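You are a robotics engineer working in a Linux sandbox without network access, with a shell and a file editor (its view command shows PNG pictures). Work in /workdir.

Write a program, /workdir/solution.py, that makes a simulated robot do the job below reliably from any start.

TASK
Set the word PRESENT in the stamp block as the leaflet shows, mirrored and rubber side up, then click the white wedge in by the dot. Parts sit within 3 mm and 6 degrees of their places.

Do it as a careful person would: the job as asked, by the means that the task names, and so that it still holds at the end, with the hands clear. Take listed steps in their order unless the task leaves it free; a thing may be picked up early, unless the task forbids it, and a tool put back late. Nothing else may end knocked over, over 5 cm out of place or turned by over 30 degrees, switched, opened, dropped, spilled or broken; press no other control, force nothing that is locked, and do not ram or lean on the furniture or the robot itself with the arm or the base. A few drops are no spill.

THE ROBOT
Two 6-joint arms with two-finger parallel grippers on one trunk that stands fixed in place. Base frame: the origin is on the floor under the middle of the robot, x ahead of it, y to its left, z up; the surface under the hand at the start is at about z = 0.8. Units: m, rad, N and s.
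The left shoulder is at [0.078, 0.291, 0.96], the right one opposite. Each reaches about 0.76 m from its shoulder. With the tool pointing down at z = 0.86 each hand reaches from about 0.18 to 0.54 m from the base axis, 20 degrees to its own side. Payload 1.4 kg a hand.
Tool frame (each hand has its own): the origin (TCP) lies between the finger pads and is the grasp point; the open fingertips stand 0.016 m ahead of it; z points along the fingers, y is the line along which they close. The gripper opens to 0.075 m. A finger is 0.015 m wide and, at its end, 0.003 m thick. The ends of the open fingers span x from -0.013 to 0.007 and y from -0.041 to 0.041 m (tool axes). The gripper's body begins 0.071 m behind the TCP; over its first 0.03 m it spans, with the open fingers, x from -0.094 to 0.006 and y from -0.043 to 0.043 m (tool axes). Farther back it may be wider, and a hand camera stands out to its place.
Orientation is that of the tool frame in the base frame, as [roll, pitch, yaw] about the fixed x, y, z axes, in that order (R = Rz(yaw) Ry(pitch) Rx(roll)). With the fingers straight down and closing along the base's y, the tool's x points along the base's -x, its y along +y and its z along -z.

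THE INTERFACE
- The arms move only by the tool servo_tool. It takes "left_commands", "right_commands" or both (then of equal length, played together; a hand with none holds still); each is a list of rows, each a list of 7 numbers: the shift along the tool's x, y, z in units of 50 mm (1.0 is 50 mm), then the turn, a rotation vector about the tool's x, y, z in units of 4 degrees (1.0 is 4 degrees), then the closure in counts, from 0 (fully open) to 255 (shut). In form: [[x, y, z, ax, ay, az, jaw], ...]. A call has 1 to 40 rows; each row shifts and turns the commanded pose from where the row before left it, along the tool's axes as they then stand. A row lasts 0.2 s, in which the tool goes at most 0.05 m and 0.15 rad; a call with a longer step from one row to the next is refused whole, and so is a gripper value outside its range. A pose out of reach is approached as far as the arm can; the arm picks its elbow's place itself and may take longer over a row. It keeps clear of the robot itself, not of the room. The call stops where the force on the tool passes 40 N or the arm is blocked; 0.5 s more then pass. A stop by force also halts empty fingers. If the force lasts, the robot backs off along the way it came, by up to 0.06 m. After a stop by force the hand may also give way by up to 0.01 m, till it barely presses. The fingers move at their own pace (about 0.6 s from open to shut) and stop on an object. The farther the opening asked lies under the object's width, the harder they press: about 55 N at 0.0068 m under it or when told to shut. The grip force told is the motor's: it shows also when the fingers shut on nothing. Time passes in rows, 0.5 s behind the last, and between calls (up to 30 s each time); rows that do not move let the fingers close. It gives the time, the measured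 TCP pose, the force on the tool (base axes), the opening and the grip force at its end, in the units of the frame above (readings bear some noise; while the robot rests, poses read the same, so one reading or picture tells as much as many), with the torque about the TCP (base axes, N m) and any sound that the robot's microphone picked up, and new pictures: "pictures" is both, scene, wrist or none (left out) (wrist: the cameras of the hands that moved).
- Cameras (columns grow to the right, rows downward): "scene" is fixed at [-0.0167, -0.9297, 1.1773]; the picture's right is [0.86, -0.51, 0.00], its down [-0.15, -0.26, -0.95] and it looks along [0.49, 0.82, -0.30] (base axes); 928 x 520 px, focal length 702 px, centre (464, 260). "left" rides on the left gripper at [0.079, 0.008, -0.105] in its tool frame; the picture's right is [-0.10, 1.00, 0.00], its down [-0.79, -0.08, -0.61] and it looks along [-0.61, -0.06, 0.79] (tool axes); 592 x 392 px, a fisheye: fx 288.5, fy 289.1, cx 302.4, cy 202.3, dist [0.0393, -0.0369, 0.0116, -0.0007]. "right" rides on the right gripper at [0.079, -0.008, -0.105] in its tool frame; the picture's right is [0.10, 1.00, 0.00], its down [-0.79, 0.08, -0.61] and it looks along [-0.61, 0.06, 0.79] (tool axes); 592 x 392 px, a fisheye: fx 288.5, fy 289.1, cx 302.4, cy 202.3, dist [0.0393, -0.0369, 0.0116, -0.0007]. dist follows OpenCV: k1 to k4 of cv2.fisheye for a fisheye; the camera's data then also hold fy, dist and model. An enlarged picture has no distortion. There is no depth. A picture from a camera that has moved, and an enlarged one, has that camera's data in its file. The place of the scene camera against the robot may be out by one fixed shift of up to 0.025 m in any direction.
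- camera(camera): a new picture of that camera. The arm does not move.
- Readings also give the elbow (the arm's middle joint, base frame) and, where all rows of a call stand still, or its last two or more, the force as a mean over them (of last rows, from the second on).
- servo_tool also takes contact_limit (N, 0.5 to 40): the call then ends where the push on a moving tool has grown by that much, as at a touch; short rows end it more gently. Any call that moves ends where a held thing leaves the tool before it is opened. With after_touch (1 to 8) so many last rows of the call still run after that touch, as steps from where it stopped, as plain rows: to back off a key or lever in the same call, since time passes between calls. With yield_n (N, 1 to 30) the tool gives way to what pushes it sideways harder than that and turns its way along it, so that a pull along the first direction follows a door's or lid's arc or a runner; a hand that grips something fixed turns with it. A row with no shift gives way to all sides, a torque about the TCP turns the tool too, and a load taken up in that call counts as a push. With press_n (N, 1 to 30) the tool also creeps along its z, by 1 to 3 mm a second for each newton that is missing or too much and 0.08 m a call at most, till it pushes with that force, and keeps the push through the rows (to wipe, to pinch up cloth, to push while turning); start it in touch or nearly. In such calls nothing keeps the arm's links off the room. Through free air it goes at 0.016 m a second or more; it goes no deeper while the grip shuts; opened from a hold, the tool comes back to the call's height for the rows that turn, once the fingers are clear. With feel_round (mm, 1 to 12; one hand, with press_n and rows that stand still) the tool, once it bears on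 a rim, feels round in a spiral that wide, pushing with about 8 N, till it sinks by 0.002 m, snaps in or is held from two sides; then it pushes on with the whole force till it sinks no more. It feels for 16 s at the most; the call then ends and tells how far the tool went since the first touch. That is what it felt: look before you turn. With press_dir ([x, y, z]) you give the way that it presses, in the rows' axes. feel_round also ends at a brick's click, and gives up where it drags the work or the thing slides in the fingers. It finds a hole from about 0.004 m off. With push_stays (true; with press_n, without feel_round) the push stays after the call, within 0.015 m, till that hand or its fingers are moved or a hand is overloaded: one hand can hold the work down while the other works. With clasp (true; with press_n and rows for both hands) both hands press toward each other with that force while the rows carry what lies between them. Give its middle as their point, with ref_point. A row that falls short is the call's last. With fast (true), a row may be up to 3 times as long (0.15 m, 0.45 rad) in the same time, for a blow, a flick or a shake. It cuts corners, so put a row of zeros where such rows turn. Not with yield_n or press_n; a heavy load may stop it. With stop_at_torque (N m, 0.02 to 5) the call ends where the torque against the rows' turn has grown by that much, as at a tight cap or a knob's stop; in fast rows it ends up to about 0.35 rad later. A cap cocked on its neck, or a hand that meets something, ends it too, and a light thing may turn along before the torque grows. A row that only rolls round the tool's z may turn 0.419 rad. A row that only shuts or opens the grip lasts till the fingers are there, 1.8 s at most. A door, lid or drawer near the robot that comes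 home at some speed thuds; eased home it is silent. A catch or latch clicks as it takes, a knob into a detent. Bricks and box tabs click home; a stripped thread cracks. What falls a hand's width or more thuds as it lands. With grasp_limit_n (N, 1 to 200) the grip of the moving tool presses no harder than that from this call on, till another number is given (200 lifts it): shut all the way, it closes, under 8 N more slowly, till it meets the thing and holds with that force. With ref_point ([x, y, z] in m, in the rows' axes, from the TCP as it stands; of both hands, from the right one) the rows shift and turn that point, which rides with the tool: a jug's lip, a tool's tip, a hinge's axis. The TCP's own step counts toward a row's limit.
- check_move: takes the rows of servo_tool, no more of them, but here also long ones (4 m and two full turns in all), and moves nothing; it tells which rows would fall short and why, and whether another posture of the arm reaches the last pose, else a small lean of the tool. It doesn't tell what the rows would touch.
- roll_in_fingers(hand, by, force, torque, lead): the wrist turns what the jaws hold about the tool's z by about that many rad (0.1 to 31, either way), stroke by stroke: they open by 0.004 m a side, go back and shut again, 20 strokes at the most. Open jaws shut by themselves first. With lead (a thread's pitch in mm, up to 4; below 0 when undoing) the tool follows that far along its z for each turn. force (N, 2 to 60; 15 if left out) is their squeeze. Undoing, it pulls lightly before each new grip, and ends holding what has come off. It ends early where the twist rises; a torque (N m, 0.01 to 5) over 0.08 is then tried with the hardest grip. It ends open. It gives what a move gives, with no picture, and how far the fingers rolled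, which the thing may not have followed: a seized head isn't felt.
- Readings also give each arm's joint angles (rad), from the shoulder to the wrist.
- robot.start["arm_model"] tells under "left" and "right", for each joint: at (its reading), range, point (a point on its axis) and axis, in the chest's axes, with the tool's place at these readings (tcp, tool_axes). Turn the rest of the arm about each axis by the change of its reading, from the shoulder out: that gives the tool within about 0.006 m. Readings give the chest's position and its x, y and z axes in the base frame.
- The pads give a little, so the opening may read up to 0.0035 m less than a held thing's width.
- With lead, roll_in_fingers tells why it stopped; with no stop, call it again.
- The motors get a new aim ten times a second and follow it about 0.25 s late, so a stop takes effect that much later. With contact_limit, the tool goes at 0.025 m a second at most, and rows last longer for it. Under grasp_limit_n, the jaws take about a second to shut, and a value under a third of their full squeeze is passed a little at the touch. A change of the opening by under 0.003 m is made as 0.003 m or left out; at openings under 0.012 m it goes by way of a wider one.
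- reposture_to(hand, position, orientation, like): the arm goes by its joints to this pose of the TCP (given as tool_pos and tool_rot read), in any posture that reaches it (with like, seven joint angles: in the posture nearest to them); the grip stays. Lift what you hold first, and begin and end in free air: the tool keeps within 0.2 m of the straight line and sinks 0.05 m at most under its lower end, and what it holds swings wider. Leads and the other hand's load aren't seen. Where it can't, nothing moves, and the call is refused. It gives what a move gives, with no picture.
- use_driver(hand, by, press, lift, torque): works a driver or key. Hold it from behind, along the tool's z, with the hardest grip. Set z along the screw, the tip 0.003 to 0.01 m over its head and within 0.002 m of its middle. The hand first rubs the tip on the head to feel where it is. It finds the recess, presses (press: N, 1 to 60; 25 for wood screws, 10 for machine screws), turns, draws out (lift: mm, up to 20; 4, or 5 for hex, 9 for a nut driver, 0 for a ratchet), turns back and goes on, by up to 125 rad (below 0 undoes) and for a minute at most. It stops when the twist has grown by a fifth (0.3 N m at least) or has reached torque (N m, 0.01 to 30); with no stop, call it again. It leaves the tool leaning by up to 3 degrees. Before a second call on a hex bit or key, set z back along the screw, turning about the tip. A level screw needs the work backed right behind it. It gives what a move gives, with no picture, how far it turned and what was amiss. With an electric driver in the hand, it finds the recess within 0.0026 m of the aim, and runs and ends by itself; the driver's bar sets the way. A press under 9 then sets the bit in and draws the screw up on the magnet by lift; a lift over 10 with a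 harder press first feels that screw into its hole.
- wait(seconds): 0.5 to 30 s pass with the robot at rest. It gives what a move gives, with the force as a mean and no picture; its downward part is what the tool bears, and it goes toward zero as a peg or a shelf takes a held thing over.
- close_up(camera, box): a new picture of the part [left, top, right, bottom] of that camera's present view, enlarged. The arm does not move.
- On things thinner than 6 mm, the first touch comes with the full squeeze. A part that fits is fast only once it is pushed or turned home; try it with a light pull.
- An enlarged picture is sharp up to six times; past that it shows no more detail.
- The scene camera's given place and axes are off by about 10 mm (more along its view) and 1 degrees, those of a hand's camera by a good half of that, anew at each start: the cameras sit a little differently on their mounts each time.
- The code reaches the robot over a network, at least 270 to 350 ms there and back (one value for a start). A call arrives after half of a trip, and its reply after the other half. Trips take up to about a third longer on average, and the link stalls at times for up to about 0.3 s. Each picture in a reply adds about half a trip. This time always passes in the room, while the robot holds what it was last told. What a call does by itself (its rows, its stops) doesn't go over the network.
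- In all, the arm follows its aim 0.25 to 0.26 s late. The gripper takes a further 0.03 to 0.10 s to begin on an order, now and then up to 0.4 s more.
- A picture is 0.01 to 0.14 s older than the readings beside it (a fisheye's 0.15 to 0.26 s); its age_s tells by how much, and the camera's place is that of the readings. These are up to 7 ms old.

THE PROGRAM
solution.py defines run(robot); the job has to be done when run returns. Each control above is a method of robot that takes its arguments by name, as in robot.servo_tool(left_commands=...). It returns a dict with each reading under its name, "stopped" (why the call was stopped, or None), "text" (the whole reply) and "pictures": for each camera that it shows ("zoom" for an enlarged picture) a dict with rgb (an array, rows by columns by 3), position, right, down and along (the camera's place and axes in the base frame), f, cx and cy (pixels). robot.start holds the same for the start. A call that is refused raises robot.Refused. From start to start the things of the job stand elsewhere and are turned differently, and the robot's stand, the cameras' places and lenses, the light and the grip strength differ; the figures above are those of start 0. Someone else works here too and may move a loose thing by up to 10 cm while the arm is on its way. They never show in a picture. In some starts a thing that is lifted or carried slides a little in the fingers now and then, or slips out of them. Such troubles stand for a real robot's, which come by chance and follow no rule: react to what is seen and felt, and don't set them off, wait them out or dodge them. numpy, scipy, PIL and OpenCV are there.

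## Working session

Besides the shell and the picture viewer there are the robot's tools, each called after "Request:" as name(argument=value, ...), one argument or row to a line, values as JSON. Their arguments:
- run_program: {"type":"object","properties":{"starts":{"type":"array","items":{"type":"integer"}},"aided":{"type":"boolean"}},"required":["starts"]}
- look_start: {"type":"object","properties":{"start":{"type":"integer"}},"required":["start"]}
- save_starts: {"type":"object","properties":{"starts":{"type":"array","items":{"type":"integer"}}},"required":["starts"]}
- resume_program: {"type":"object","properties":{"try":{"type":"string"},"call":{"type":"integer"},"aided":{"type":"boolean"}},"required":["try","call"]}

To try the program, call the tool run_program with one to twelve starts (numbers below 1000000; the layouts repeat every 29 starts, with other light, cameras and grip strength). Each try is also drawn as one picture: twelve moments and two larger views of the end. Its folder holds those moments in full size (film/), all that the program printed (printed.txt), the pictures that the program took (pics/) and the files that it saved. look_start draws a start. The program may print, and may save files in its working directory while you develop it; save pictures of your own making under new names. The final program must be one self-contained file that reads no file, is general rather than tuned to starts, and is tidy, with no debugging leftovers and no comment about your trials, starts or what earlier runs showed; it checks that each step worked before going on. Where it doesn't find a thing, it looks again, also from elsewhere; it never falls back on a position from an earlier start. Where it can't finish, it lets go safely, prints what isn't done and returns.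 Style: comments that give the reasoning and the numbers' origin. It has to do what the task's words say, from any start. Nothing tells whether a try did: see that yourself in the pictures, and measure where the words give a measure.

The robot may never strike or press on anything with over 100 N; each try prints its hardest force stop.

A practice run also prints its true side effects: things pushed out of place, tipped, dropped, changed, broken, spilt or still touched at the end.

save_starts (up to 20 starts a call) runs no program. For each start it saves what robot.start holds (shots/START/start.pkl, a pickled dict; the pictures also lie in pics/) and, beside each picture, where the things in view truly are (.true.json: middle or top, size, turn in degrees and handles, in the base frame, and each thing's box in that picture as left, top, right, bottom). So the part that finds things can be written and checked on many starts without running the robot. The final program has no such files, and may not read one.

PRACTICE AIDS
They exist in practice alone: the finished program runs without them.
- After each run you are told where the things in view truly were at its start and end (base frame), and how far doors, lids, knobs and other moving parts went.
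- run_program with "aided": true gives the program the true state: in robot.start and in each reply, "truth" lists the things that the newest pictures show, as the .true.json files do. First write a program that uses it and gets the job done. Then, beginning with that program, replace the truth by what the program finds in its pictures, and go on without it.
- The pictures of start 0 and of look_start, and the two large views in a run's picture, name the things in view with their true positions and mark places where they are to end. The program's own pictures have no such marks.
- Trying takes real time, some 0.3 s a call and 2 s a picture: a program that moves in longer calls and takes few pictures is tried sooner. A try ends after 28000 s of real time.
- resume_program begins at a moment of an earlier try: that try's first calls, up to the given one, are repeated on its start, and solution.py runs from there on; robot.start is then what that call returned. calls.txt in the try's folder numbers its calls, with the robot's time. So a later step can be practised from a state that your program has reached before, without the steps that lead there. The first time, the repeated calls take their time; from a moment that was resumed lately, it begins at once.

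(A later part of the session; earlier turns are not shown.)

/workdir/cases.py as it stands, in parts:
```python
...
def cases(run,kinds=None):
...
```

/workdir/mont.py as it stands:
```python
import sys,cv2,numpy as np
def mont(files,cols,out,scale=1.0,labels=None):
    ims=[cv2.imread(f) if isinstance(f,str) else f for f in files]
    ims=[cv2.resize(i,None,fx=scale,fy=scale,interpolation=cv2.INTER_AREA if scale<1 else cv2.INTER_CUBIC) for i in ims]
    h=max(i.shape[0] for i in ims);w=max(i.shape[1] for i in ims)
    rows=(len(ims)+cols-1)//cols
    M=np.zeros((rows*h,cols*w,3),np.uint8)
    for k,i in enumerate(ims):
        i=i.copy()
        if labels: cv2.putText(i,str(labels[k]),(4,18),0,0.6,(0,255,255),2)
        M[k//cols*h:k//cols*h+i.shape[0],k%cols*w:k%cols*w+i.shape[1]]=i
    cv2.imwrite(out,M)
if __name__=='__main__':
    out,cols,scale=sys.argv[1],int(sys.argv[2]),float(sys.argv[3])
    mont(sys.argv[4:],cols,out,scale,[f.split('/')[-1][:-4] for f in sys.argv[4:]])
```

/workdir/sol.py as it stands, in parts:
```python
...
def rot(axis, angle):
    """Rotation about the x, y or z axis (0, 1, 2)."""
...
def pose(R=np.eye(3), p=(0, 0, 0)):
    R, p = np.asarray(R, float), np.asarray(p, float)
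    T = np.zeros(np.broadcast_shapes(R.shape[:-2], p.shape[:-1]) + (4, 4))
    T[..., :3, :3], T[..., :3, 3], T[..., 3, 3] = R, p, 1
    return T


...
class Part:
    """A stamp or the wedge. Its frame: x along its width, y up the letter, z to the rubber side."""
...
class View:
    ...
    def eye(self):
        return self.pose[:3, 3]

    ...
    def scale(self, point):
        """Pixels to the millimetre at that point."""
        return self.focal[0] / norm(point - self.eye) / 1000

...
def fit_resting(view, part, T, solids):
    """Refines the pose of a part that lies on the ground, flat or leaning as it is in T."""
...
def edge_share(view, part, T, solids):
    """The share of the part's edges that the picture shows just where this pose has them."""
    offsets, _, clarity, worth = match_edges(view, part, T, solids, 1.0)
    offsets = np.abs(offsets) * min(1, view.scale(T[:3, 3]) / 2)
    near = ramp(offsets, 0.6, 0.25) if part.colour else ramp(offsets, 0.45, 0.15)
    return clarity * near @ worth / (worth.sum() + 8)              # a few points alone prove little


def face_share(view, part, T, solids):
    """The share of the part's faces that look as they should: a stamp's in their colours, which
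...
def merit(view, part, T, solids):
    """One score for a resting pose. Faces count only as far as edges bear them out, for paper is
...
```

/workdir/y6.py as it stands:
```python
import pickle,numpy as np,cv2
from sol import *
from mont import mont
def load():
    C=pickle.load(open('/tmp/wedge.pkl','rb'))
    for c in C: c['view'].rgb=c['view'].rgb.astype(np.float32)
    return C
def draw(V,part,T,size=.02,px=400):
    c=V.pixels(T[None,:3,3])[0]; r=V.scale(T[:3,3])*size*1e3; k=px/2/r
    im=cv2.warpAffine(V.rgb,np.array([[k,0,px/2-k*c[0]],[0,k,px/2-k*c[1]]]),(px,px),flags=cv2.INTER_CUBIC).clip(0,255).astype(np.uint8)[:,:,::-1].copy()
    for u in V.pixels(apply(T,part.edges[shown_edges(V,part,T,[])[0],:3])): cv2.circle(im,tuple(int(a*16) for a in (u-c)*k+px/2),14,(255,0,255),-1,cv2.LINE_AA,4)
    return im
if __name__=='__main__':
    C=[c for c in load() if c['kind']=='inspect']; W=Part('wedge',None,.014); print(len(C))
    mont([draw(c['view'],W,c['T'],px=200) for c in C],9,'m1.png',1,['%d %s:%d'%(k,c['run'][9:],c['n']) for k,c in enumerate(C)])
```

```bash
cd /workdir; cat src/8_plan.py; cat cases.py; cat y8.py; cat z5.py
```

```text
# ---------------------------------------------------------------------------------------------
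# Planning grasps
# ---------------------------------------------------------------------------------------------

GRASP_STEP = rad(5)
SPARE_OPENING = 0.016                              # 8 mm beside each finger on the way down
INSERT_DEPTH = 0.007                               # deep enough for the slot to guide a part that is let go
INSERT_GAP = 0.007                                 # to its neighbour: along the slot, pictures may be 3 mm out
# Turns about the closing line, in grasp steps, from which a part let go still falls onto the face
# that was meant, and their costs. Even the wedge on its narrow foot tips over only at 20 degrees.
ASKEW = [(0, 0.0), (1, 0.3), (-1, 0.3), (2, 0.9), (-2, 0.9)]


class Grasps:
    """All the tool's orientations in a part's frame: the line that it closes along, which way
    round, and its turn about that line. Lines 0 to 2 are the part's axes; further ones serve to
    fetch it by its edges from where no hand can stand square to it."""

    def __init__(self, part, oblique):
        turns, widths = [], []
        for line in [*np.eye(3), *oblique]:
            z = unit(np.cross(line, np.eye(3)[np.abs(line).argmin()]))
            about = Rotation.from_rotvec(np.outer(np.arange(72) * GRASP_STEP, line)).as_matrix()
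            turns += [about @ np.c_[np.cross(y, z), y, z] for y in (line, -line)]
            widths.append(np.ptp(part.skin @ line))
        self.turns, self.widths = np.vstack(turns), np.array(widths)
        self.lines = np.repeat(np.arange(len(widths)), 144)


def tilt_of(R):
    """How far the fingers lean toward the camera's side, in degrees."""
    return np.degrees(np.arctan2(-R[..., 2, 0], -R[..., 2, 2]))


def usable(R):
    """Whether the tool may stand so by the table: beyond -40 degrees its heel touches, beyond 55
    its camera. Nor may its fingers close more steeply than on a part that leans."""
    return (np.abs(tilt_of(R) - 7.5) < 48) & (np.abs(R[..., 2, 1]) < 0.75)


def overhang(part, T, tool):
    """How far the fingers stand out past a part in the slot toward its neighbour, counting them
    as high as that one's body reaches."""
    edges = apply(tool, np.vstack([segment((0.006, 0, 0.0165), (0.007, 0, -0.012), 0.001),
                                   segment((-0.006, 0, 0.0165), (-0.027, 0, -0.012), 0.001)])[:, :3])
    return np.where(edges[..., 2] < 0.013, edges[..., 1], -1).max(-1) - apply(T, part.skin)[..., 1].max(-1)


def grasp_pose(part, T, turn, width, start=None):
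    """The tool's pose, turned as given in the part's frame, that takes a part at T by its top
    11 mm or so; and how far the fingertips then reach below that top. The pads start over the
    part's middle, or at start (part's frame), and are drawn up from there."""
    heights = apply(T, part.skin)[..., 2]
    top, bottom = heights.max(-1), heights.min(-1)
    tips = np.vstack([(TIP + [0, y, 0]) * [1, s, 1] for s in (1, -1) for y in (width / 2, (width + SPARE_OPENING) / 2)])
    tool = T @ pose(turn, turn @ [0.002, 0, -0.01] if start is None else start)
    corners = apply(tool, tips)
    under = np.max([ground(corners + offset) for offset in grid((-0.002, 0.002), (-0.002, 0.002), [0])], 0)
    wanted = bottom + np.clip(top - bottom - 0.011, 0, 0.012)
    # The tips stay 3.5 mm off the ground, or just 2 where a part stands out little from the slot.
    under += np.clip(top[..., None] - under - 0.007, 0.002, 0.0035)
    rise = np.maximum(wanted - corners[..., 2].min(-1), (under - corners[..., 2]).max(-1)).clip(0)
    upward = UP - tool[..., :3, 1] * tool[..., 2:3, 1]             # within the plane between the fingers
    tool[..., :3, 3] += upward * (rise / upward[..., 2])[..., None]
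    # In the slot they keep to the part's free side: its neighbour is as wide, and would catch them.
    across = (ground(T[..., :3, 3]) == SLOT_Z) & (np.abs(tool[..., 0, 1]) > 0.9)
    if across.any():
        tool[..., 1, 3] -= across * np.clip(overhang(part, T, tool) + 0.001, 0, 0.005)
    return tool, top - corners[..., 2].min(-1) - rise


def grasp_costs(hand, part, grasps, poses, room):
    """The cost of each grasp for a part at each of the poses."""
    R = poses[:, None, :3, :3] @ grasps.turns
    costs = np.full(R.shape[:2], np.inf)
    for line, width in enumerate(grasps.widths):
        which, grasp = np.nonzero(usable(R) & (grasps.lines == line))
        if len(which):
            tools, depth = grasp_pose(part, poses[which], grasps.turns[grasp], width)
            blind = hidden((tools @ hand.mount)[:, :3, 3], poses[which, :3, 3], [room.sheet], 0.004)
            costs[which, grasp] = (hand.strain(tools, room, width + SPARE_OPENING) + 1.5 * blind
                                   + np.where(depth > 0.0035, 2.5 * ramp(depth, 0.01, 0.0035) ** 2, np.inf)
                                   + 0.3 * ramp(np.abs(tilt_of(tools[:, :3, :3])), 15, 50) ** 2
                                   + 4 * np.abs(tools[:, 2, 1]) + 0.5 * (line == 2) + 1.5 * (line > 2))
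    return costs


def slot_poses(part, y):
    """The part's poses in the slot: letter upright as seen from the robot, and for a part that is
    alike either way also half turned."""
    yaws = rad([-90, 90][:1 + part.symmetric])
    return pose(rot(2, yaws), (0, y, part.half[2] - INSERT_DEPTH))


def insertion_strain(hand, part, goal, tools, room):
    """The camera must see the slot from above, so leaning toward it costs; as does each millimetre
    by which the fingers would meet the row before the part does."""
    return (hand.strain(tools, room, 2 * PART_Y + SPARE_OPENING, 0.035) + 3.5 * ramp(tilt_of(tools[:, :3, :3]), 15, 50)
            + 600 * overhang(part, goal, tools).clip(0))


def free_places(room, count=7):
    """Well-spread places on the board with the most room round them."""
    points = grid(np.arange(-0.11, 0.051, 0.01), np.arange(-0.2, 0.201, 0.01), [BOARD_Z])
    ring = np.vstack([[0, 0, 0]] + [rot(2, np.arange(12) * np.pi / 6) @ [r, 0, 0] for r in (0.012, 0.026, 0.04, 0.055)])
    blocked = room.gaps(points[:, None] + ring + 0.006 * UP) < 0.004
    radius = np.where(blocked, norm(ring, axis=1), 0.07).min(1) + 0.01 * (1 - blocked.mean(1))
    places = []
    while len(places) < count and radius.max() > 0.025:
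        places.append(points[radius.argmax()])
        radius[norm(points - places[-1], axis=1) < 0.055] = 0
    return np.array(places).reshape(-1, 3)


def repeats(tried, hand, turns, angle=22):
    """How many of the failed tries each of these orientations of a hand would about repeat."""
    cosines = [(np.einsum("gij,ij->g", turns, R) - 1) / 2 for other, R in tried if other is hand]
    return sum((cosine > np.cos(rad(angle)) for cosine in cosines), np.zeros(len(turns)))


class Plan:
    """The cheapest chain of grasps that takes a part from where it lies into the slot, by way of
    set-downs on free places of the board where one grasp does not do."""

    def __init__(self, hands, part, y, rooms):
        self.part, self.goals = part, slot_poses(part, y)
        level = rot(2, rad(np.arange(0, 180, 15)))[..., 0] @ part.pose[:3, :3]
        level = level[np.abs(level).max(1) < 0.98]
        costs = [grasp_costs(hand, part, Grasps(part, level), part.pose[None], room) for hand, room in zip(hands, rooms)]
        costs = np.reshape(costs, (len(hands), -1, 144)).min((0, 2))[3:]
        grasps = Grasps(part, level[np.argsort(costs)[:4]])
        faces = [np.eye(3)]
        if part.pose[2, 2] < 0.8:                  # it needs turning over, maybe in two goes
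            faces += [rot(1, np.pi / 2), rot(1, -np.pi / 2)] + [rot(0, np.pi / 2), rot(0, -np.pi / 2)] * bool(part.colour)
        if part.pose[2, 2] < -0.5:
            faces.append(rot(0, np.pi))
        turns = (rot(2, rad(np.arange(0, 360, 30)))[:, None] @ faces).reshape(-1, 3, 3)
        self.stops = part.settled(pose(turns, free_places(rooms[0])[:, None]).reshape(-1, 4, 4))

        take, put, insert = [], [], []
        for hand, room in zip(hands, rooms):
            costs = grasp_costs(hand, part, grasps, np.concatenate([self.stops, part.pose[None]]), room)
            take.append(costs)
            by_turn = costs[:-1].reshape(len(self.stops), -1, 72)
            put.append(np.min([np.roll(by_turn, k, 2) + extra for k, extra in ASKEW], 0).reshape(costs[:-1].shape))
            insert.append(np.full((len(self.goals), len(grasps.turns)), np.inf))
            ok = usable(grasps.turns) & (grasps.lines == 1)
            for goal, costs in zip(self.goals, insert[-1]):
                costs[ok] = insertion_strain(hand, part, goal, grasp_pose(part, goal, grasps.turns[ok], 2 * PART_Y)[0], room)
        take, put, by_goal = np.hstack(take), np.hstack(put), np.hstack(insert)
        insert = by_goal.min(0)

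        # Each grasp costs 2. onward: the cost of going on with a grasp once the part is held in it.
        onward = insert
        for _ in range(4):
            self.remaining = 2 + (take[:-1] + onward).min(1)
            onward = np.minimum(insert, (put + self.remaining[:, None]).min(0))
        total = take[-1] + onward

        turns = part.pose[:3, :3] @ grasps.turns
        total += 1.5 * np.concatenate([repeats(part.tried, hand, turns) for hand in hands])
        for _ in range(20):                        # the cheapest grasp to which a way leads
            best = total.argmin()
            if not np.isfinite(total[best]):
                break
            which, grasp = divmod(best, len(grasps.turns))
            self.hand, self.turn, self.square = hands[which], grasps.turns[grasp], grasps.lines[grasp] < 3
            self.width = grasps.widths[grasps.lines[grasp]]
            # The fingers must also sit right on the part for the way that it will stand next.
            after = (self.goals[by_goal[:, best].argmin()] if onward[best] == insert[best]
                     else self.stops[(put[:, best] + self.remaining).argmin()])
            self.start = (inv(after) @ grasp_pose(part, after, self.turn, self.width)[0])[:3, 3]
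            hand, opening = self.hand, self.width + SPARE_OPENING
            self.approach = hand.way_out(self.tool(), 0.03, rooms[which], opening)
            if hand.route(hand.solve(pose(p=self.approach) @ self.tool()), rooms[which], opening, 0.006):
                log("plan", part.name, "%.2f" % total[best], hand.side, self.turn[:, 1], "tilt %.0f" % tilt_of(self.tool()[:3, :3]), self.approach * 1e3)
                return
            total[np.concatenate([repeats([(hand, turns[grasp])], other, turns, 12) for other in hands]) > 0] = np.inf
        raise Setback(f"no grasp reaches the {part.name}")

    def tool(self):
        """The tool's pose for the first grasp, from the part's latest pose."""
        return grasp_pose(self.part, self.part.pose, self.turn, self.width, self.start)[0]

    def destination(self, held, room):
        """For the part as it truly sits in the hand: the cost of going on, whether that is straight
        into the slot, and the pose to bring it to."""
        across = abs(held[1, 1]) > 0.97            # held by the faces that meet the slot's walls
        direct = insertion_strain(self.hand, self.part, self.goals, self.goals @ inv(held), room) if across else [np.inf]
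        # The next grasp would not come out just as planned either, so this one is let off a little.
        options = [(np.min(direct) - 1, True, self.goals[np.argmin(direct)])]
        for k, extra in ASKEW:
            turned = inv(held)[:3, :3] @ rot(1, k * GRASP_STEP) @ held[:3, :3]
            poses = self.part.settled(self.stops @ pose(turned))
            tools = poses @ inv(held)
            ok = np.flatnonzero(usable(tools[:, :3, :3]) & np.isfinite(self.remaining))
            if len(ok):
                costs = self.hand.strain(tools[ok], room, self.width + 0.012) + extra + self.remaining[ok]
                options.append((costs.min(), False, poses[ok[costs.argmin()]]))
        return min(options, key=lambda option: option[0])
import pickle,rec,numpy as np,os,data
import sol
from sol import *
PARTS={c:Part(n,c,w) for n,c,w in WORD+SPARES}
def cases(run,kinds=None):
    d='/workdir/runs/'+run; L=rec.load(d); f=open(d+('/dbg2' if os.path.exists(d+'/dbg2') else '/dbg')+'/cases.pkl','rb'); B=data.block(int(run.split('start')[1]))
    while True:
        try: c=pickle.load(f)
        except EOFError: return
        for k in range(c['n'],max(0,c['n']-3),-1):
            bl=[t for t in L[k][2].get('truth',[]) if t['name']=='stamp block']
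            if bl: B=np.array(bl[0]['centre'])+[0,0,.012]; break
        if kinds and c['kind'] not in kinds: continue
        r=rec.decode(L[c['n']][2]); V=View(list(r['pictures'].values())[0],c['pose'],c['fingers']); V.board_colour=c['board']
        tt=[t for t in r.get('truth',[]) if t['name'].startswith(c['colour']+' letter' if c['colour'] else 'locking')]
        tt=[dict(t,c=np.array(t['centre'])-B) for t in tt]; c['truth']=min(tt,key=lambda t:norm(t['c']-c['T'][:3,3]),default=None)
        c['view']=V; c['part']=PARTS[c['colour']]; c['run']=run; yield c
import y6,sol,numpy as np,sys,pickle,os
from multiprocessing import Pool
from sol import *
from mont import mont
np.set_printoptions(precision=2,suppress=True,linewidth=200)
ALL=y6.load(); W=Part('wedge',None,.014)
INS=[c for c in ALL if c['kind']=='inspect']; HELD=[c for c in ALL if c['kind']=='check_load']
FALSE=[*range(13,28),*range(46,65)]
def tilt(T): return np.degrees(np.arccos(T[2,2].clip(-1,1)))
def ins(k):
    c=INS[k]; V=c['view']; S=c['solids']
    found=locate(V,W,c['T'][:3,3]+[.003,-.002,0],14,S)
    for axis in range(3):
        T=fit_resting(V,W,found[0][1]@pose(rot(axis,np.pi)),S); found.append((merit(V,W,T,S),T))
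    found.sort(key=lambda p:-p[0]); return found
def held(a):
    k,slip=a; c=HELD[k]; V=c['view']
    if REFH[k] is None: return None
    h=twist(np.array(slip)*[1e-3,1e-3,1e-3,1,np.pi/180,1])@REFH[k]
    s,h2=locate_held(V,W,c['tool'],h,c['solids']); return s,h2
REF=pickle.load(open('wedge_ref.pkl','rb')) if os.path.exists('wedge_ref.pkl') else None
REFH=pickle.load(open('wedge_refh.pkl','rb')) if os.path.exists('wedge_refh.pkl') else None
if __name__=='__main__':
  with Pool(2) as P:
    if 'i' in sys.argv:
        R=P.map(ins,range(len(INS))); pickle.dump(R,open('/tmp/ins.pkl','wb'))
        print('false',np.sort([R[k][0][0] for k in FALSE]))
        good=[]; bad=[]
        for k,f in enumerate(R):
            if k in FALSE: continue
            s,T=f[0]; rival=max((o for o,A in f if difference(W,A,T)>.005),default=0); t=INS[k]['truth']
            ok=difference(W,T,REF[k])<.004 if REF else (t and norm(T[:3,3]-t['c'])<.004 and abs(tilt(T)-t['tilt'])<8)
            (good if ok else bad).append((k,s,s-rival))
        print('true',np.sort([g[1] for g in good])); print('margins',np.sort([g[2] for g in good])); print('bad',['%d %.2f %.2f'%b for b in bad])
        print('low',['%d %.2f %.2f'%b for b in sorted(good,key=lambda g:g[1])[:6]])
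    if 'h' in sys.argv:
        ks=range(0,len(HELD),2)
        for slip in ((0,0,0,0,0,0),(.7,0,-.7,0,2,0),(2,0,-2,0,-12,0),(-3,0,-2,0,10,0)):
            R=P.map(held,[(k,slip) for k in ks]); E=[(k,r[0],difference(W,r[1],REFH[k])*1e3) for k,r in zip(ks,R) if r]
            print(slip,'score min %.2f med %.2f'%(min(e[1] for e in E),np.median([e[1] for e in E])),'err med %.1f'%np.median([e[2] for e in E]),len(E),['%d %.2f %.0f'%e for e in E if e[2]>2][:14],sum(e[2]>2 for e in E))
from y8 import *
ims=[];labs=[]
for c in ALL:
    if c['kind']=='check_seat':
        V=c['view']; S=c['solids']; part=W
        starts = [pose(p=(0, shift, 0)) @ c['prior'] for shift in (0, -0.003, 0.003, -0.006, 0.006)]
        prior = firmness((0.001, 0.01, 0.003, 0.01, 0.01, 0.03))
        poses = [fit_part(V, part, start, lambda _: start, prior, S) for start in starts]
        score, T = max(((merit(V, part, T, S), T) for T in poses), key=lambda pair: pair[0])
        rival,A = max(((other,A) for other, A in locate(V, part, T[:3, 3], 10, S) if difference(part, A, T) > 0.006), key=lambda p:p[0])
        print('seat',c['run'],c['n'],'%.2f %.2f'%(score,rival),(T[:3,3]-c['truth']['c'])*1e3,'%.2f %.2f'%(edge_share(V,W,T,S),edge_share(V,W,A,S)))
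        ims+=[y6.draw(V,W,T,px=220),y6.draw(V,W,A,px=220)]
for c in ALL:
    if c['kind']=='check_place':
        s,T=locate_near(c['view'],W,c['prior'],c['solids']); print('%s:%d %.2f %.1f'%(c['run'][9:],c['n'],s,norm(T[:3,3]-c['truth']['c'])*1e3),end=' | ')
mont(ims,8,'m1.png',1)
```

```bash
cd /workdir; cat y6.py | head -60; ls runs | tr '\n' ' '; df -h /workdir | tail -1; cat build.py; cat devlog.py
```

```text
import pickle,numpy as np,cv2
from sol import *
from mont import mont
def load():
    C=pickle.load(open('/tmp/wedge.pkl','rb'))
    for c in C: c['view'].rgb=c['view'].rgb.astype(np.float32)
    return C
def draw(V,part,T,size=.02,px=400):
    c=V.pixels(T[None,:3,3])[0]; r=V.scale(T[:3,3])*size*1e3; k=px/2/r
    im=cv2.warpAffine(V.rgb,np.array([[k,0,px/2-k*c[0]],[0,k,px/2-k*c[1]]]),(px,px),flags=cv2.INTER_CUBIC).clip(0,255).astype(np.uint8)[:,:,::-1].copy()
    for u in V.pixels(apply(T,part.edges[shown_edges(V,part,T,[])[0],:3])): cv2.circle(im,tuple(int(a*16) for a in (u-c)*k+px/2),14,(255,0,255),-1,cv2.LINE_AA,4)
    return im
if __name__=='__main__':
    C=[c for c in load() if c['kind']=='inspect']; W=Part('wedge',None,.014); print(len(C))
    mont([draw(c['view'],W,c['T'],px=200) for c in C],9,'m1.png',1,['%d %s:%d'%(k,c['run'][9:],c['n']) for k,c in enumerate(C)])
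002_start1 004_start2 005_start9 006_start0 006_start17 006_start9 007_start0 007_start1 007_start11 007_start17 007_start2 007_start3 007_start7 007_start9 008_start0 008_start9 009_start4 009_start9 010_start0 010_start1 010_start12 010_start18 010_start2 010_start20 010_start21 010_start5 011_start0 011_start1 011_start12 011_start14 011_start18 011_start2 011_start20 011_start21 011_start25 011_start3 011_start7 011_start8 012_start10 012_start13 012_start15 012_start16 012_start19 012_start22 012_start23 012_start24 012_start26 012_start27 012_start28 012_start6 013_start15 013_start19 013_start6 014_start0 014_start1 014_start12 014_start18 014_start2 014_start21 014_start23 014_start24 014_start26 014_start3 014_start6 014_start7 /dev/vda        252G   12G   70G  15% /
import glob,sys,re
s='\n\n'.join(open(f).read().rstrip('\n')+'\n' for f in sorted(glob.glob('/workdir/src/*.py')))
open('/workdir/sol.py','w').write(s+'\nfrom devlog import log,describe,show\n')
def strip(s):
    out=[];depth=0
    for l in s.split('\n'):
        if depth or l.lstrip().startswith('log('):
            depth+=l.count('(')-l.count(')'); continue
        out.append(l)
    return '\n'.join(out)
if 'final' in sys.argv: open('/workdir/solution.py','w').write(strip(s))
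if 'dev' in sys.argv:
    open('/workdir/solution.py','w').write(s+"\nimport sys\nsys.path.insert(0,'/workdir')\nfrom devlog import log,describe,show\nimport rec,devlog\ndevlog.S=globals()\nrun=rec.wrap(run)\n")
import numpy as np,cv2,os,rec
np.set_printoptions(precision=3,suppress=True,linewidth=200)
S=None; N=[0]; QUIET=[False]; DIR=['dbg']
def sol():
    if S: return S
    import sol; return vars(sol)
def log(*a):
    if a==('RECOVER',): a+=(__import__('sys').exc_info()[1],)
    if not QUIET[0]: print('[%d %.0f]'%(rec.NOW[0],rec.NOW[1]),*a)
    if S and a[0] in('SETBACK','RECOVER','inspect','destination','press','check','load'):
        import sys,pickle; J=sys._getframe(1).f_locals['self']
        hs=[{k:v for k,v in vars(h).items() if k not in('robot','load','reply')} for h in J.hands]
        d=dict(hands=hs,load=[h.load and (J.parts.index(h.load[0]),h.load[1]) for h in J.hands],cur=J.hands.index(J.hand),leaflet=J.leaflet,
               parts=[{k:getattr(p,k) for k in('pose','lost','detail','seated')} for p in J.parts],true=dict(rec.TRUE),n=rec.NOW[0],kind=a[0])
        os.makedirs(DIR[0],exist_ok=True)
        with open(DIR[0]+'/states.pkl','ab') as f: pickle.dump(d,f)
def describe(T,part=None):
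    yaw,tilt=np.degrees(np.arctan2(T[1,0],T[0,0])),np.degrees(np.arccos(T[2,2].clip(-1,1)))
    s='(%.1f %.1f %.1f) yaw %.0f tilt %.0f'%(*(T[:3,3]*1e3),yaw,tilt)
    if part is not None and rec.TRUE.get('B') is not None:
        B,by=rec.TRUE['B']; a=np.radians(-90-by); R=np.array([[np.cos(a),-np.sin(a),0],[np.sin(a),np.cos(a),0],[0,0,1]])
        tt=[(R@(np.array(t['centre'])-B),t) for t in rec.TRUE['all'] if t['name'].startswith(part.colour+' letter' if part.colour else 'locking')]
        if tt:
            c,t=min(tt,key=lambda p:np.linalg.norm(p[0]-T[:3,3])); s+=' ERR %s dyaw %.0f ttilt %d'%(((T[:3,3]-c)*1e3).round(1),(yaw-t['yaw']-np.degrees(a)+180)%360-180,t['tilt'])
    return s
def show(V,part,T,size=.028,px=280):
    if QUIET[0]: return ''
    s=sol(); c=V.pixels(T[None,:3,3])[0]; r=V.scale(T[:3,3])*size*1e3; k=px/2/r
    im=cv2.warpAffine(V.rgb,np.array([[k,0,px/2-k*c[0]],[0,k,px/2-k*c[1]]]),(px,px),flags=cv2.INTER_CUBIC).clip(0,255).astype(np.uint8)[:,:,::-1].copy()
    for u in V.pixels(s['apply'](T,part.edges[s['shown_edges'](V,part,T,[])[0],:3])): cv2.circle(im,tuple(int(a*16) for a in (u-c)*k+px/2),16,(255,0,255),-1,cv2.LINE_AA,4)
    F=s['FIXTURE']; P=F.edges[np.isin(F.names,('slot','rim')),:3]
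    for u in V.pixels(P[V.sees(P,F.solids)]): cv2.circle(im,tuple(int(a*16) for a in np.clip((u-c)*k+px/2,-99,999)),14,(0,255,0),-1,cv2.LINE_AA,4)
    os.makedirs(DIR[0],exist_ok=True)
    import sys,pickle; fr=sys._getframe(1); J=fr.f_locals.get('self')
    with open(DIR[0]+'/cases.pkl','ab') as f: pickle.dump(dict(n=rec.NOW[0],kind=fr.f_code.co_name,name=part.name,colour=part.colour,T=T,pose=V.pose,fingers=V.fingers,board=V.board_colour,tool=J.hand.tool,side=J.hand.side,held=J.hand.load and J.hand.load[1],prior=part.pose,solids=J.solids(part),base=J.hand.base),f)
    cv2.imwrite('%s/%04d.jpg'%(DIR[0],rec.NOW[0]),im); return ''
```

```bash
cd /workdir; grep -n "wedge" runs/014_start1/log.txt | cut -c1-190 | head -70
```

```text
336:[269 422]   adopt wedge 0.59 (90.9 -146.0 -23.0) yaw -2 tilt 0 ERR [-0.1  0.  -0. ] dyaw 0 ttilt 180
339:[272 434] inspect wedge right 0.63 rival 0.59 (90.0 -147.2 -23.0) yaw -2 tilt 0 ERR [-1.  -1.2 -0. ] dyaw 0 ttilt 180 
342:[275 442] inspect wedge right 0.63 rival 0.57 (90.0 -147.2 -23.0) yaw -2 tilt 0 ERR [-1.  -1.2 -0. ] dyaw 0 ttilt 180 
345:[278 448] inspect wedge right 0.62 rival 0.58 (90.0 -147.2 -23.0) yaw -2 tilt 0 ERR [-1.  -1.2 -0. ] dyaw 0 ttilt 180 
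346:[278 448] plan wedge 0.83 right [0. 1. 0.] tilt 20 [-0.001 -0.041 30.   ]
349:[281 455] check wedge 0.54 2.6 (90.9 -145.7 -24.6) yaw -2 tilt 1 ERR [-0.1  0.3 -1.6] dyaw -0 ttilt 180 
353:[285 460] check wedge 0.59 1.6 (91.8 -145.7 -25.9) yaw -1 tilt 1 ERR [ 0.8  0.3 -2.9] dyaw 1 ttilt 180 
356:[286 463] grip wedge 20.9 of 22.0 51.1
359:[289 465] load wedge 0.66 [ 1.3 -0.1 -4.7] -131.0 (89.0 -146.6 6.7) yaw -3 tilt 8 ERR [-3.   0.4  0.7] dyaw -1 ttilt 180 
363:[292 470] load wedge 0.62 [ 0.1 -0.1 -0.1] 2.0 (-107.7 -198.1 12.4) yaw 60 tilt 0 ERR [-0.7 -2.1  1.4] dyaw -0 ttilt 172 
372:[300 483] inspect wedge right 0.62 rival 0.56 (-106.5 -197.6 -14.0) yaw 61 tilt 180 ERR [1.5 1.4 0. ] dyaw 1 ttilt 180 
375:[303 489] inspect wedge right 0.68 rival 0.62 (-108.4 -197.7 -14.2) yaw -119 tilt 0 ERR [-0.4  1.3 -0.2] dyaw -179 ttilt 180 
378:[306 495] inspect wedge right 0.63 rival 0.60 (-108.4 -197.7 -14.2) yaw -119 tilt 0 ERR [-0.4  1.3 -0.2] dyaw -179 ttilt 180 
379:[306 495] plan wedge 0.33 right [ 0. -1.  0.] tilt -20 [ 0.024 -0.013 30.   ]
382:[309 501] check wedge 0.61 2.3 (-106.9 -196.9 -15.3) yaw -120 tilt 0 ERR [ 1.1  2.1 -1.3] dyaw -180 ttilt 180 
386:[313 506] check wedge 0.50 1.0 (-107.0 -196.8 -16.3) yaw -120 tilt 0 ERR [ 1.   2.2 -2.3] dyaw -180 ttilt 180 
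389:[314 509] grip wedge 20.9 of 22.0 51.0
392:[317 511] load wedge 0.61 [0.1 0.1 0. ] 2.0 (-105.5 -196.4 13.4) yaw -120 tilt 0 ERR [ 1.5  1.6 -2.6] dyaw 180 ttilt 180 
396:[320 518] load wedge 0.75 [ 0.   0.1 -0.1] 3.0 (-4.7 -65.2 31.7) yaw 91 tilt 0 ERR [ 0.3  0.8 -2.3] dyaw 180 ttilt 179 
400:[324 524] load wedge 0.75 [ 0.  0. -0.] 1.0 (2.0 -63.0 14.5) yaw 89 tilt 0 ERR [ 1.  -0.  -2.5] dyaw -180 ttilt 179 
403:[327 526] load wedge 0.77 [ 0.1 -0.  -0. ] 5.0 (2.1 -62.4 7.3) yaw 90 tilt 0 ERR [ 1.1  0.6 -2.7] dyaw 180 ttilt 180 
407:[331 532] seat wedge 0.44 rival 0.51 (1.6 -65.0 -1.4) yaw 90 tilt 0 ERR [ -0.4  -2.  -11.4] dyaw 180 ttilt 180 
410:[334 536] inspect wedge right 0.50 rival 0.49 (2.0 -63.0 6.3) yaw -90 tilt 0 ERR [-0.   0.  -3.7] dyaw 0 ttilt 180 
413:[337 542] inspect wedge right 0.62 rival 0.58 (2.0 -62.4 6.8) yaw -90 tilt 0 ERR [-0.   0.6 -3.2] dyaw -0 ttilt 180 
416:[340 549] inspect wedge right 0.64 rival 0.59 (2.0 -62.4 6.8) yaw -90 tilt 0 ERR [-0.   0.6 -3.2] dyaw -0 ttilt 180 
426:[350 557] seat wedge 0.72 rival 0.66 (0.8 -62.0 7.3) yaw -90 tilt 1 ERR [-1.2  1.  -2.7] dyaw -0 ttilt 180 
429:[353 570] seat wedge 0.58 rival 0.50 (1.1 -62.9 7.6) yaw -90 tilt 0 ERR [-0.9  0.1 -2.4] dyaw -0 ttilt 180 
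432:[356 578] seat wedge 0.53 rival 0.48 (2.1 -62.4 8.2) yaw -90 tilt 0 ERR [ 0.1  0.6 -1.8] dyaw 0 ttilt 180 
435:[359 582] inspect wedge right 0.53 rival 0.51 (2.2 -63.2 6.3) yaw -90 tilt 0 ERR [ 0.2 -0.2 -3.7] dyaw -0 ttilt 180 
438:[362 588] inspect wedge right 0.62 rival 0.56 (2.3 -62.4 6.2) yaw 90 tilt 0 ERR [ 0.3  0.6 -3.8] dyaw 180 ttilt 180 
441:[365 596] inspect wedge right 0.64 rival 0.58 (2.3 -62.4 6.2) yaw 90 tilt 0 ERR [ 0.3  0.6 -3.8] dyaw 180 ttilt 180 
461:[383 626] seat wedge 0.61 rival 0.57 (1.9 -64.6 7.5) yaw 89 tilt 0 ERR [-0.1 -0.6 -2.5] dyaw -180 ttilt 180 
465:[387 641] seat wedge 0.62 rival 0.53 (1.4 -64.2 6.8) yaw 90 tilt 0 ERR [-0.6 -0.2 -3.2] dyaw -179 ttilt 180 
485:[405 670] seat wedge 0.39 rival 0.65 (1.4 -60.4 6.9) yaw 88 tilt 1 ERR [ 1.4  0.6 -3.1] dyaw 180 ttilt 161 
488:[408 684] seat wedge 0.33 rival 0.72 (1.5 -58.2 5.1) yaw 90 tilt 1 ERR [ 1.5  2.8 -4.9] dyaw -178 ttilt 161 
491:[411 690] seat wedge 0.41 rival 0.63 (0.9 -63.1 6.6) yaw 89 tilt 0 ERR [ 0.9 -2.1 -3.4] dyaw -179 ttilt 161 
494:[414 694] inspect wedge right 0.70 rival 0.60 (0.4 -62.7 6.9) yaw 88 tilt 19 ERR [ 0.4 -1.7 -3.1] dyaw 180 ttilt 161 
497:[417 697] inspect wedge right 0.70 rival 0.62 (0.2 -62.5 6.8) yaw -92 tilt 19 ERR [ 0.2 -1.5 -3.2] dyaw -0 ttilt 161 
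498:[417 697] plan wedge 0.99 right [0. 1. 0.] tilt -9 [-5.015 -0.026 30.   ]
501:[420 707] check wedge 0.46 1.4 (0.9 -62.3 8.0) yaw -92 tilt 19 ERR [ 0.9 -1.3 -2. ] dyaw -0 ttilt 161 
502:[420 707] SETBACK the wedge is not as it was
506:[425 714] inspect wedge right 0.56 rival 0.52 (-0.7 -62.0 1.0) yaw 87 tilt 180 ERR [-0.7 -1.  -9. ] dyaw 179 ttilt 161 
509:[428 720] inspect wedge right 0.54 rival 0.47 (1.5 -62.2 6.3) yaw 87 tilt 20 ERR [ 1.5 -1.2 -3.7] dyaw 179 ttilt 161 
512:[431 728] inspect wedge right 0.59 rival 0.52 (1.5 -62.2 6.3) yaw 87 tilt 20 ERR [ 1.5 -1.2 -3.7] dyaw 179 ttilt 161 
513:[431 728] plan wedge 1.10 right [0. 1. 0.] tilt -2 [-5.586 -0.067 30.   ]
516:[434 735] check wedge 0.61 1.7 (0.3 -62.5 7.4) yaw 88 tilt 19 ERR [ 0.3 -1.5 -2.6] dyaw 180 ttilt 161 
520:[438 740] check wedge 0.55 0.3 (0.5 -62.5 7.5) yaw 88 tilt 19 ERR [ 0.5 -1.5 -2.5] dyaw 180 ttilt 161 
523:[439 743] grip wedge 20.9 of 22.0 51.0
526:[442 745] load wedge 0.61 [0.8 0.4 1.9] -541.0 (-5.0 -65.8 33.5) yaw 93 tilt 18 ERR [-0.  -1.8 -4.5] dyaw -174 ttilt 160 
530:[445 753] load wedge 0.59 [-0.  0. -0.] -1.0 (-0.6 -63.4 38.4) yaw -90 tilt 1 ERR [-0.6  1.6 -3.6] dyaw 179 ttilt 148 
534:[449 758] load wedge 0.49 [0. 0. 0.] 1.0 (0.4 -60.5 16.9) yaw -90 tilt 0 ERR [ 0.4  2.5 -4.1] dyaw 180 ttilt 148 
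545:[457 772] load wedge 0.59 [-0. -0. -0.] -1.0 (0.8 -61.4 16.0) yaw -90 tilt 0 ERR [-0.2  3.6 -3. ] dyaw -180 ttilt 148 
548:[460 776] load wedge 0.66 [0.  0.2 0. ] -2.0 (-0.0 -60.3 3.0) yaw -90 tilt 0 ERR [ 1.   3.7 -4. ] dyaw 180 ttilt 148 
552:[464 782] seat wedge 0.41 rival 0.54 (-0.4 -64.8 3.8) yaw -90 tilt 0 ERR [ 0.6 -0.8 -3.2] dyaw 180 ttilt 148 
555:[467 785] inspect wedge right 0.48 rival 0.45 (-0.5 -66.2 7.0) yaw 90 tilt 60 ERR [ 0.5 -2.2  0. ] dyaw -0 ttilt 148 
558:[470 791] inspect wedge right 0.49 rival 0.48 (1.4 -62.2 2.0) yaw -88 tilt 30 ERR [ 2.4  1.8 -5. ] dyaw -178 ttilt 148 
561:[473 799] inspect wedge right 0.53 rival 0.50 (-0.8 -62.6 3.7) yaw 90 tilt 32 ERR [ 0.2  1.4 -3.3] dyaw -0 ttilt 148 
626:[564 1089]   adopt wedge 0.60 (0.1 -62.8 3.6) yaw 90 tilt 31 ERR [ 1.1  1.2 -3.4] dyaw 0 ttilt 148
630:[567 1095] inspect wedge right 0.47 rival 0.46 (-0.2 -66.4 6.7) yaw 90 tilt 60 ERR [ 0.8 -2.4 -0.3] dyaw -0 ttilt 148 
663:[609 1209]   adopt wedge 0.52 (-0.7 -63.2 3.3) yaw -91 tilt 31 ERR [ 0.3  0.8 -3.7] dyaw 179 ttilt 148
666:[613 1218] inspect wedge right 0.48 rival 0.45 (-0.4 -66.4 6.7) yaw 89 tilt 61 ERR [ 0.6 -2.4 -0.3] dyaw -1 ttilt 148 
669:[616 1224] inspect wedge right 0.53 rival 0.47 (0.6 -62.2 2.5) yaw -89 tilt 31 ERR [ 1.6  1.8 -4.5] dyaw -179 ttilt 148 
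672:[619 1232] inspect wedge right 0.54 rival 0.47 (-0.8 -62.5 3.7) yaw -90 tilt 32 ERR [ 0.2  1.5 -3.3] dyaw -180 ttilt 148 
```

```bash
cd /workdir; python3 build.py; cat > w1.py <<'EOF'
import cases,pickle,glob,os,numpy as np,sys
from sol import *
out=[]
for d in sorted(glob.glob('runs/01[24]_start*')):
    run=d[5:]
    if not os.path.exists(d+'/dbg/cases.pkl'): continue
    n=0
    for c in cases.cases(run):
        if c['colour'] is None:
            V=c['view']; V.rgb=V.rgb.astype(np.uint8); c.pop('part'); out.append(c); n+=1
    print(run,n,[ (c['kind'][:9],c['truth'] and c['truth']['tilt']) for c in out[-n:] if c['kind']=='inspect'][:12] if n else '',flush=True)
pickle.dump(out,open('/workdir/wedge2.pkl','wb'))
EOF
time python3 w1.py | cut -c1-220; ls -la wedge2.pkl /tmp/wedge.pkl
```

```text
012_start10 18 [('inspect', 90), ('inspect', 90), ('inspect', 90), ('inspect', 90)]
012_start13 22 [('inspect', 90), ('inspect', 90), ('inspect', 90), ('inspect', 90), ('inspect', 0)]
012_start15 12 [('inspect', 0)]
012_start16 20 [('inspect', 90), ('inspect', 90), ('inspect', 90), ('inspect', 90), ('inspect', 90)]
012_start19 20 [('inspect', 90), ('inspect', 90), ('inspect', 90), ('inspect', 90)]
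012_start22 17 [('inspect', 90), ('inspect', 90), ('inspect', 0)]
012_start23 26 [('inspect', 90), ('inspect', 90), ('inspect', 90), ('inspect', 90), ('inspect', 0), ('inspect', 0)]
012_start24 0 
012_start26 0 
012_start27 16 [('inspect', 90), ('inspect', 90), ('inspect', 90)]
012_start28 16 [('inspect', 90), ('inspect', 90), ('inspect', 0)]
012_start6 20 [('inspect', 90), ('inspect', 90), ('inspect', 0), ('inspect', 0), ('inspect', 0), ('inspect', 0), ('inspect', 0), ('inspect', 0)]
014_start0 18 [('inspect', 90), ('inspect', 90), ('inspect', 90), ('inspect', 90), ('inspect', 90)]
014_start1 52 [('inspect', 180), ('inspect', 180), ('inspect', 180), ('inspect', 180), ('inspect', 180), ('inspect', 180), ('inspect', 180), ('inspect', 180), ('inspect', 180), ('inspect', 180), ('inspect', 180), ('inspe
014_start12 77 [('inspect', 90), ('inspect', 90), ('inspect', 90), ('inspect', 0), ('inspect', 0), ('inspect', 0), ('inspect', 0), ('inspect', 0), ('inspect', 0), ('inspect', 0)]
014_start18 19 [('inspect', 90), ('inspect', 90), ('inspect', 90), ('inspect', 90), ('inspect', 90), ('inspect', 0)]
014_start2 23 [('inspect', 104), ('inspect', 104), ('inspect', 104), ('inspect', 90), ('inspect', 90), ('inspect', 0)]
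014_start21 17 [('inspect', 90), ('inspect', 90), ('inspect', 90)]
014_start23 17 [('inspect', 90), ('inspect', 90), ('inspect', 90), ('inspect', 90)]
014_start24 10 [('inspect', 90)]
014_start26 19 [('inspect', 82), ('inspect', 82), ('inspect', 90), ('inspect', 90), ('inspect', 90)]
014_start3 16 [('inspect', 90), ('inspect', 90), ('inspect', 90)]
014_start6 11 [('inspect', 90), ('inspect', 90)]
014_start7 0 
-rw-r--r-- 1 agent agent 311827412 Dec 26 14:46 /tmp/wedge.pkl
-rw-r--r-- 1 agent agent 494266195 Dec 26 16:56 wedge2.pkl
real	0m29.495s
user	0m27.188s
sys	0m2.120s
```

```bash
cd /workdir; cat > w2.py <<'EOF'
import pickle,numpy as np,cv2,sys
from sol import *
from mont import mont
import y6
np.set_printoptions(precision=2,suppress=True,linewidth=200)
def load():
    C=pickle.load(open('/workdir/wedge2.pkl','rb'))
    return C
def V_(c):
    V=c['view']; V.rgb=V.rgb.astype(np.float32); return V
W=Part('wedge',None,.014)
if __name__=='__main__':
    C=[c for c in load() if c['run']=='014_start1' and c['kind']=='inspect' and c['n']<310]
    ims=[];labs=[]
    for c in C:
        V=V_(c); S=c['solids']; T=c['T']
        if T[2,2]<0: T=T@pose(rot(0,np.pi))
        A=fit_resting(V,W,T,S); B=fit_resting(V,W,T@pose(rot(0,np.pi)),S)
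        print(c['n'],'up %.2f (e %.2f f %.2f) down %.2f (e %.2f f %.2f)'%(merit(V,W,A,S),edge_share(V,W,A,S),face_share(V,W,A,S),merit(V,W,B,S),edge_share(V,W,B,S),face_share(V,W,B,S)),(A[:3,3]-c['truth']['c'])*1e3,(B[:3,3]-c['truth']['c'])*1e3,'grain %.3f scale %.1f'%(V.grain,V.scale(T[:3,3])))
        ims+=[y6.draw(V,W,pose(p=T[:3,3])@pose(np.eye(3)*1e-3),px=300),y6.draw(V,W,A,px=300),y6.draw(V,W,B,px=300)]
    mont(ims,6,'m1.png',1)
EOF
python3 w2.py
```

```text
272 up 0.62 (e 0.60 f 0.65) down 0.59 (e 0.59 f 0.59) [-1.   -1.21 -0.03] [ 1.69  0.12 -0.09] grain 0.022 scale 6.8
275 up 0.61 (e 0.77 f 0.56) down 0.55 (e 0.67 f 0.52) [ 1.44  0.39 -0.24] [ 1.39 -1.1   0.2 ] grain 0.023 scale 7.4
278 up 0.36 (e 0.24 f 0.57) down 0.36 (e 0.26 f 0.46) [-1.06 -3.08  0.02] [-3.03  0.52 -0.01] grain 0.026 scale 7.4
300 up 0.56 (e 0.60 f 0.52) down 0.62 (e 0.68 f 0.56) [-0.44  1.27 -0.25] [1.51 1.39 0.01] grain 0.029 scale 6.8
303 up 0.59 (e 0.60 f 0.64) down 0.62 (e 0.63 f 0.66) [ 0.72 -0.04 -0.15] [ 0.21  0.83 -0.06] grain 0.024 scale 6.7
306 up 0.48 (e 0.67 f 0.36) down 0.55 (e 0.64 f 0.54) [ 0.87  2.82 -0.26] [ 0.63  1.63 -0.01] grain 0.020 scale 6.7
```

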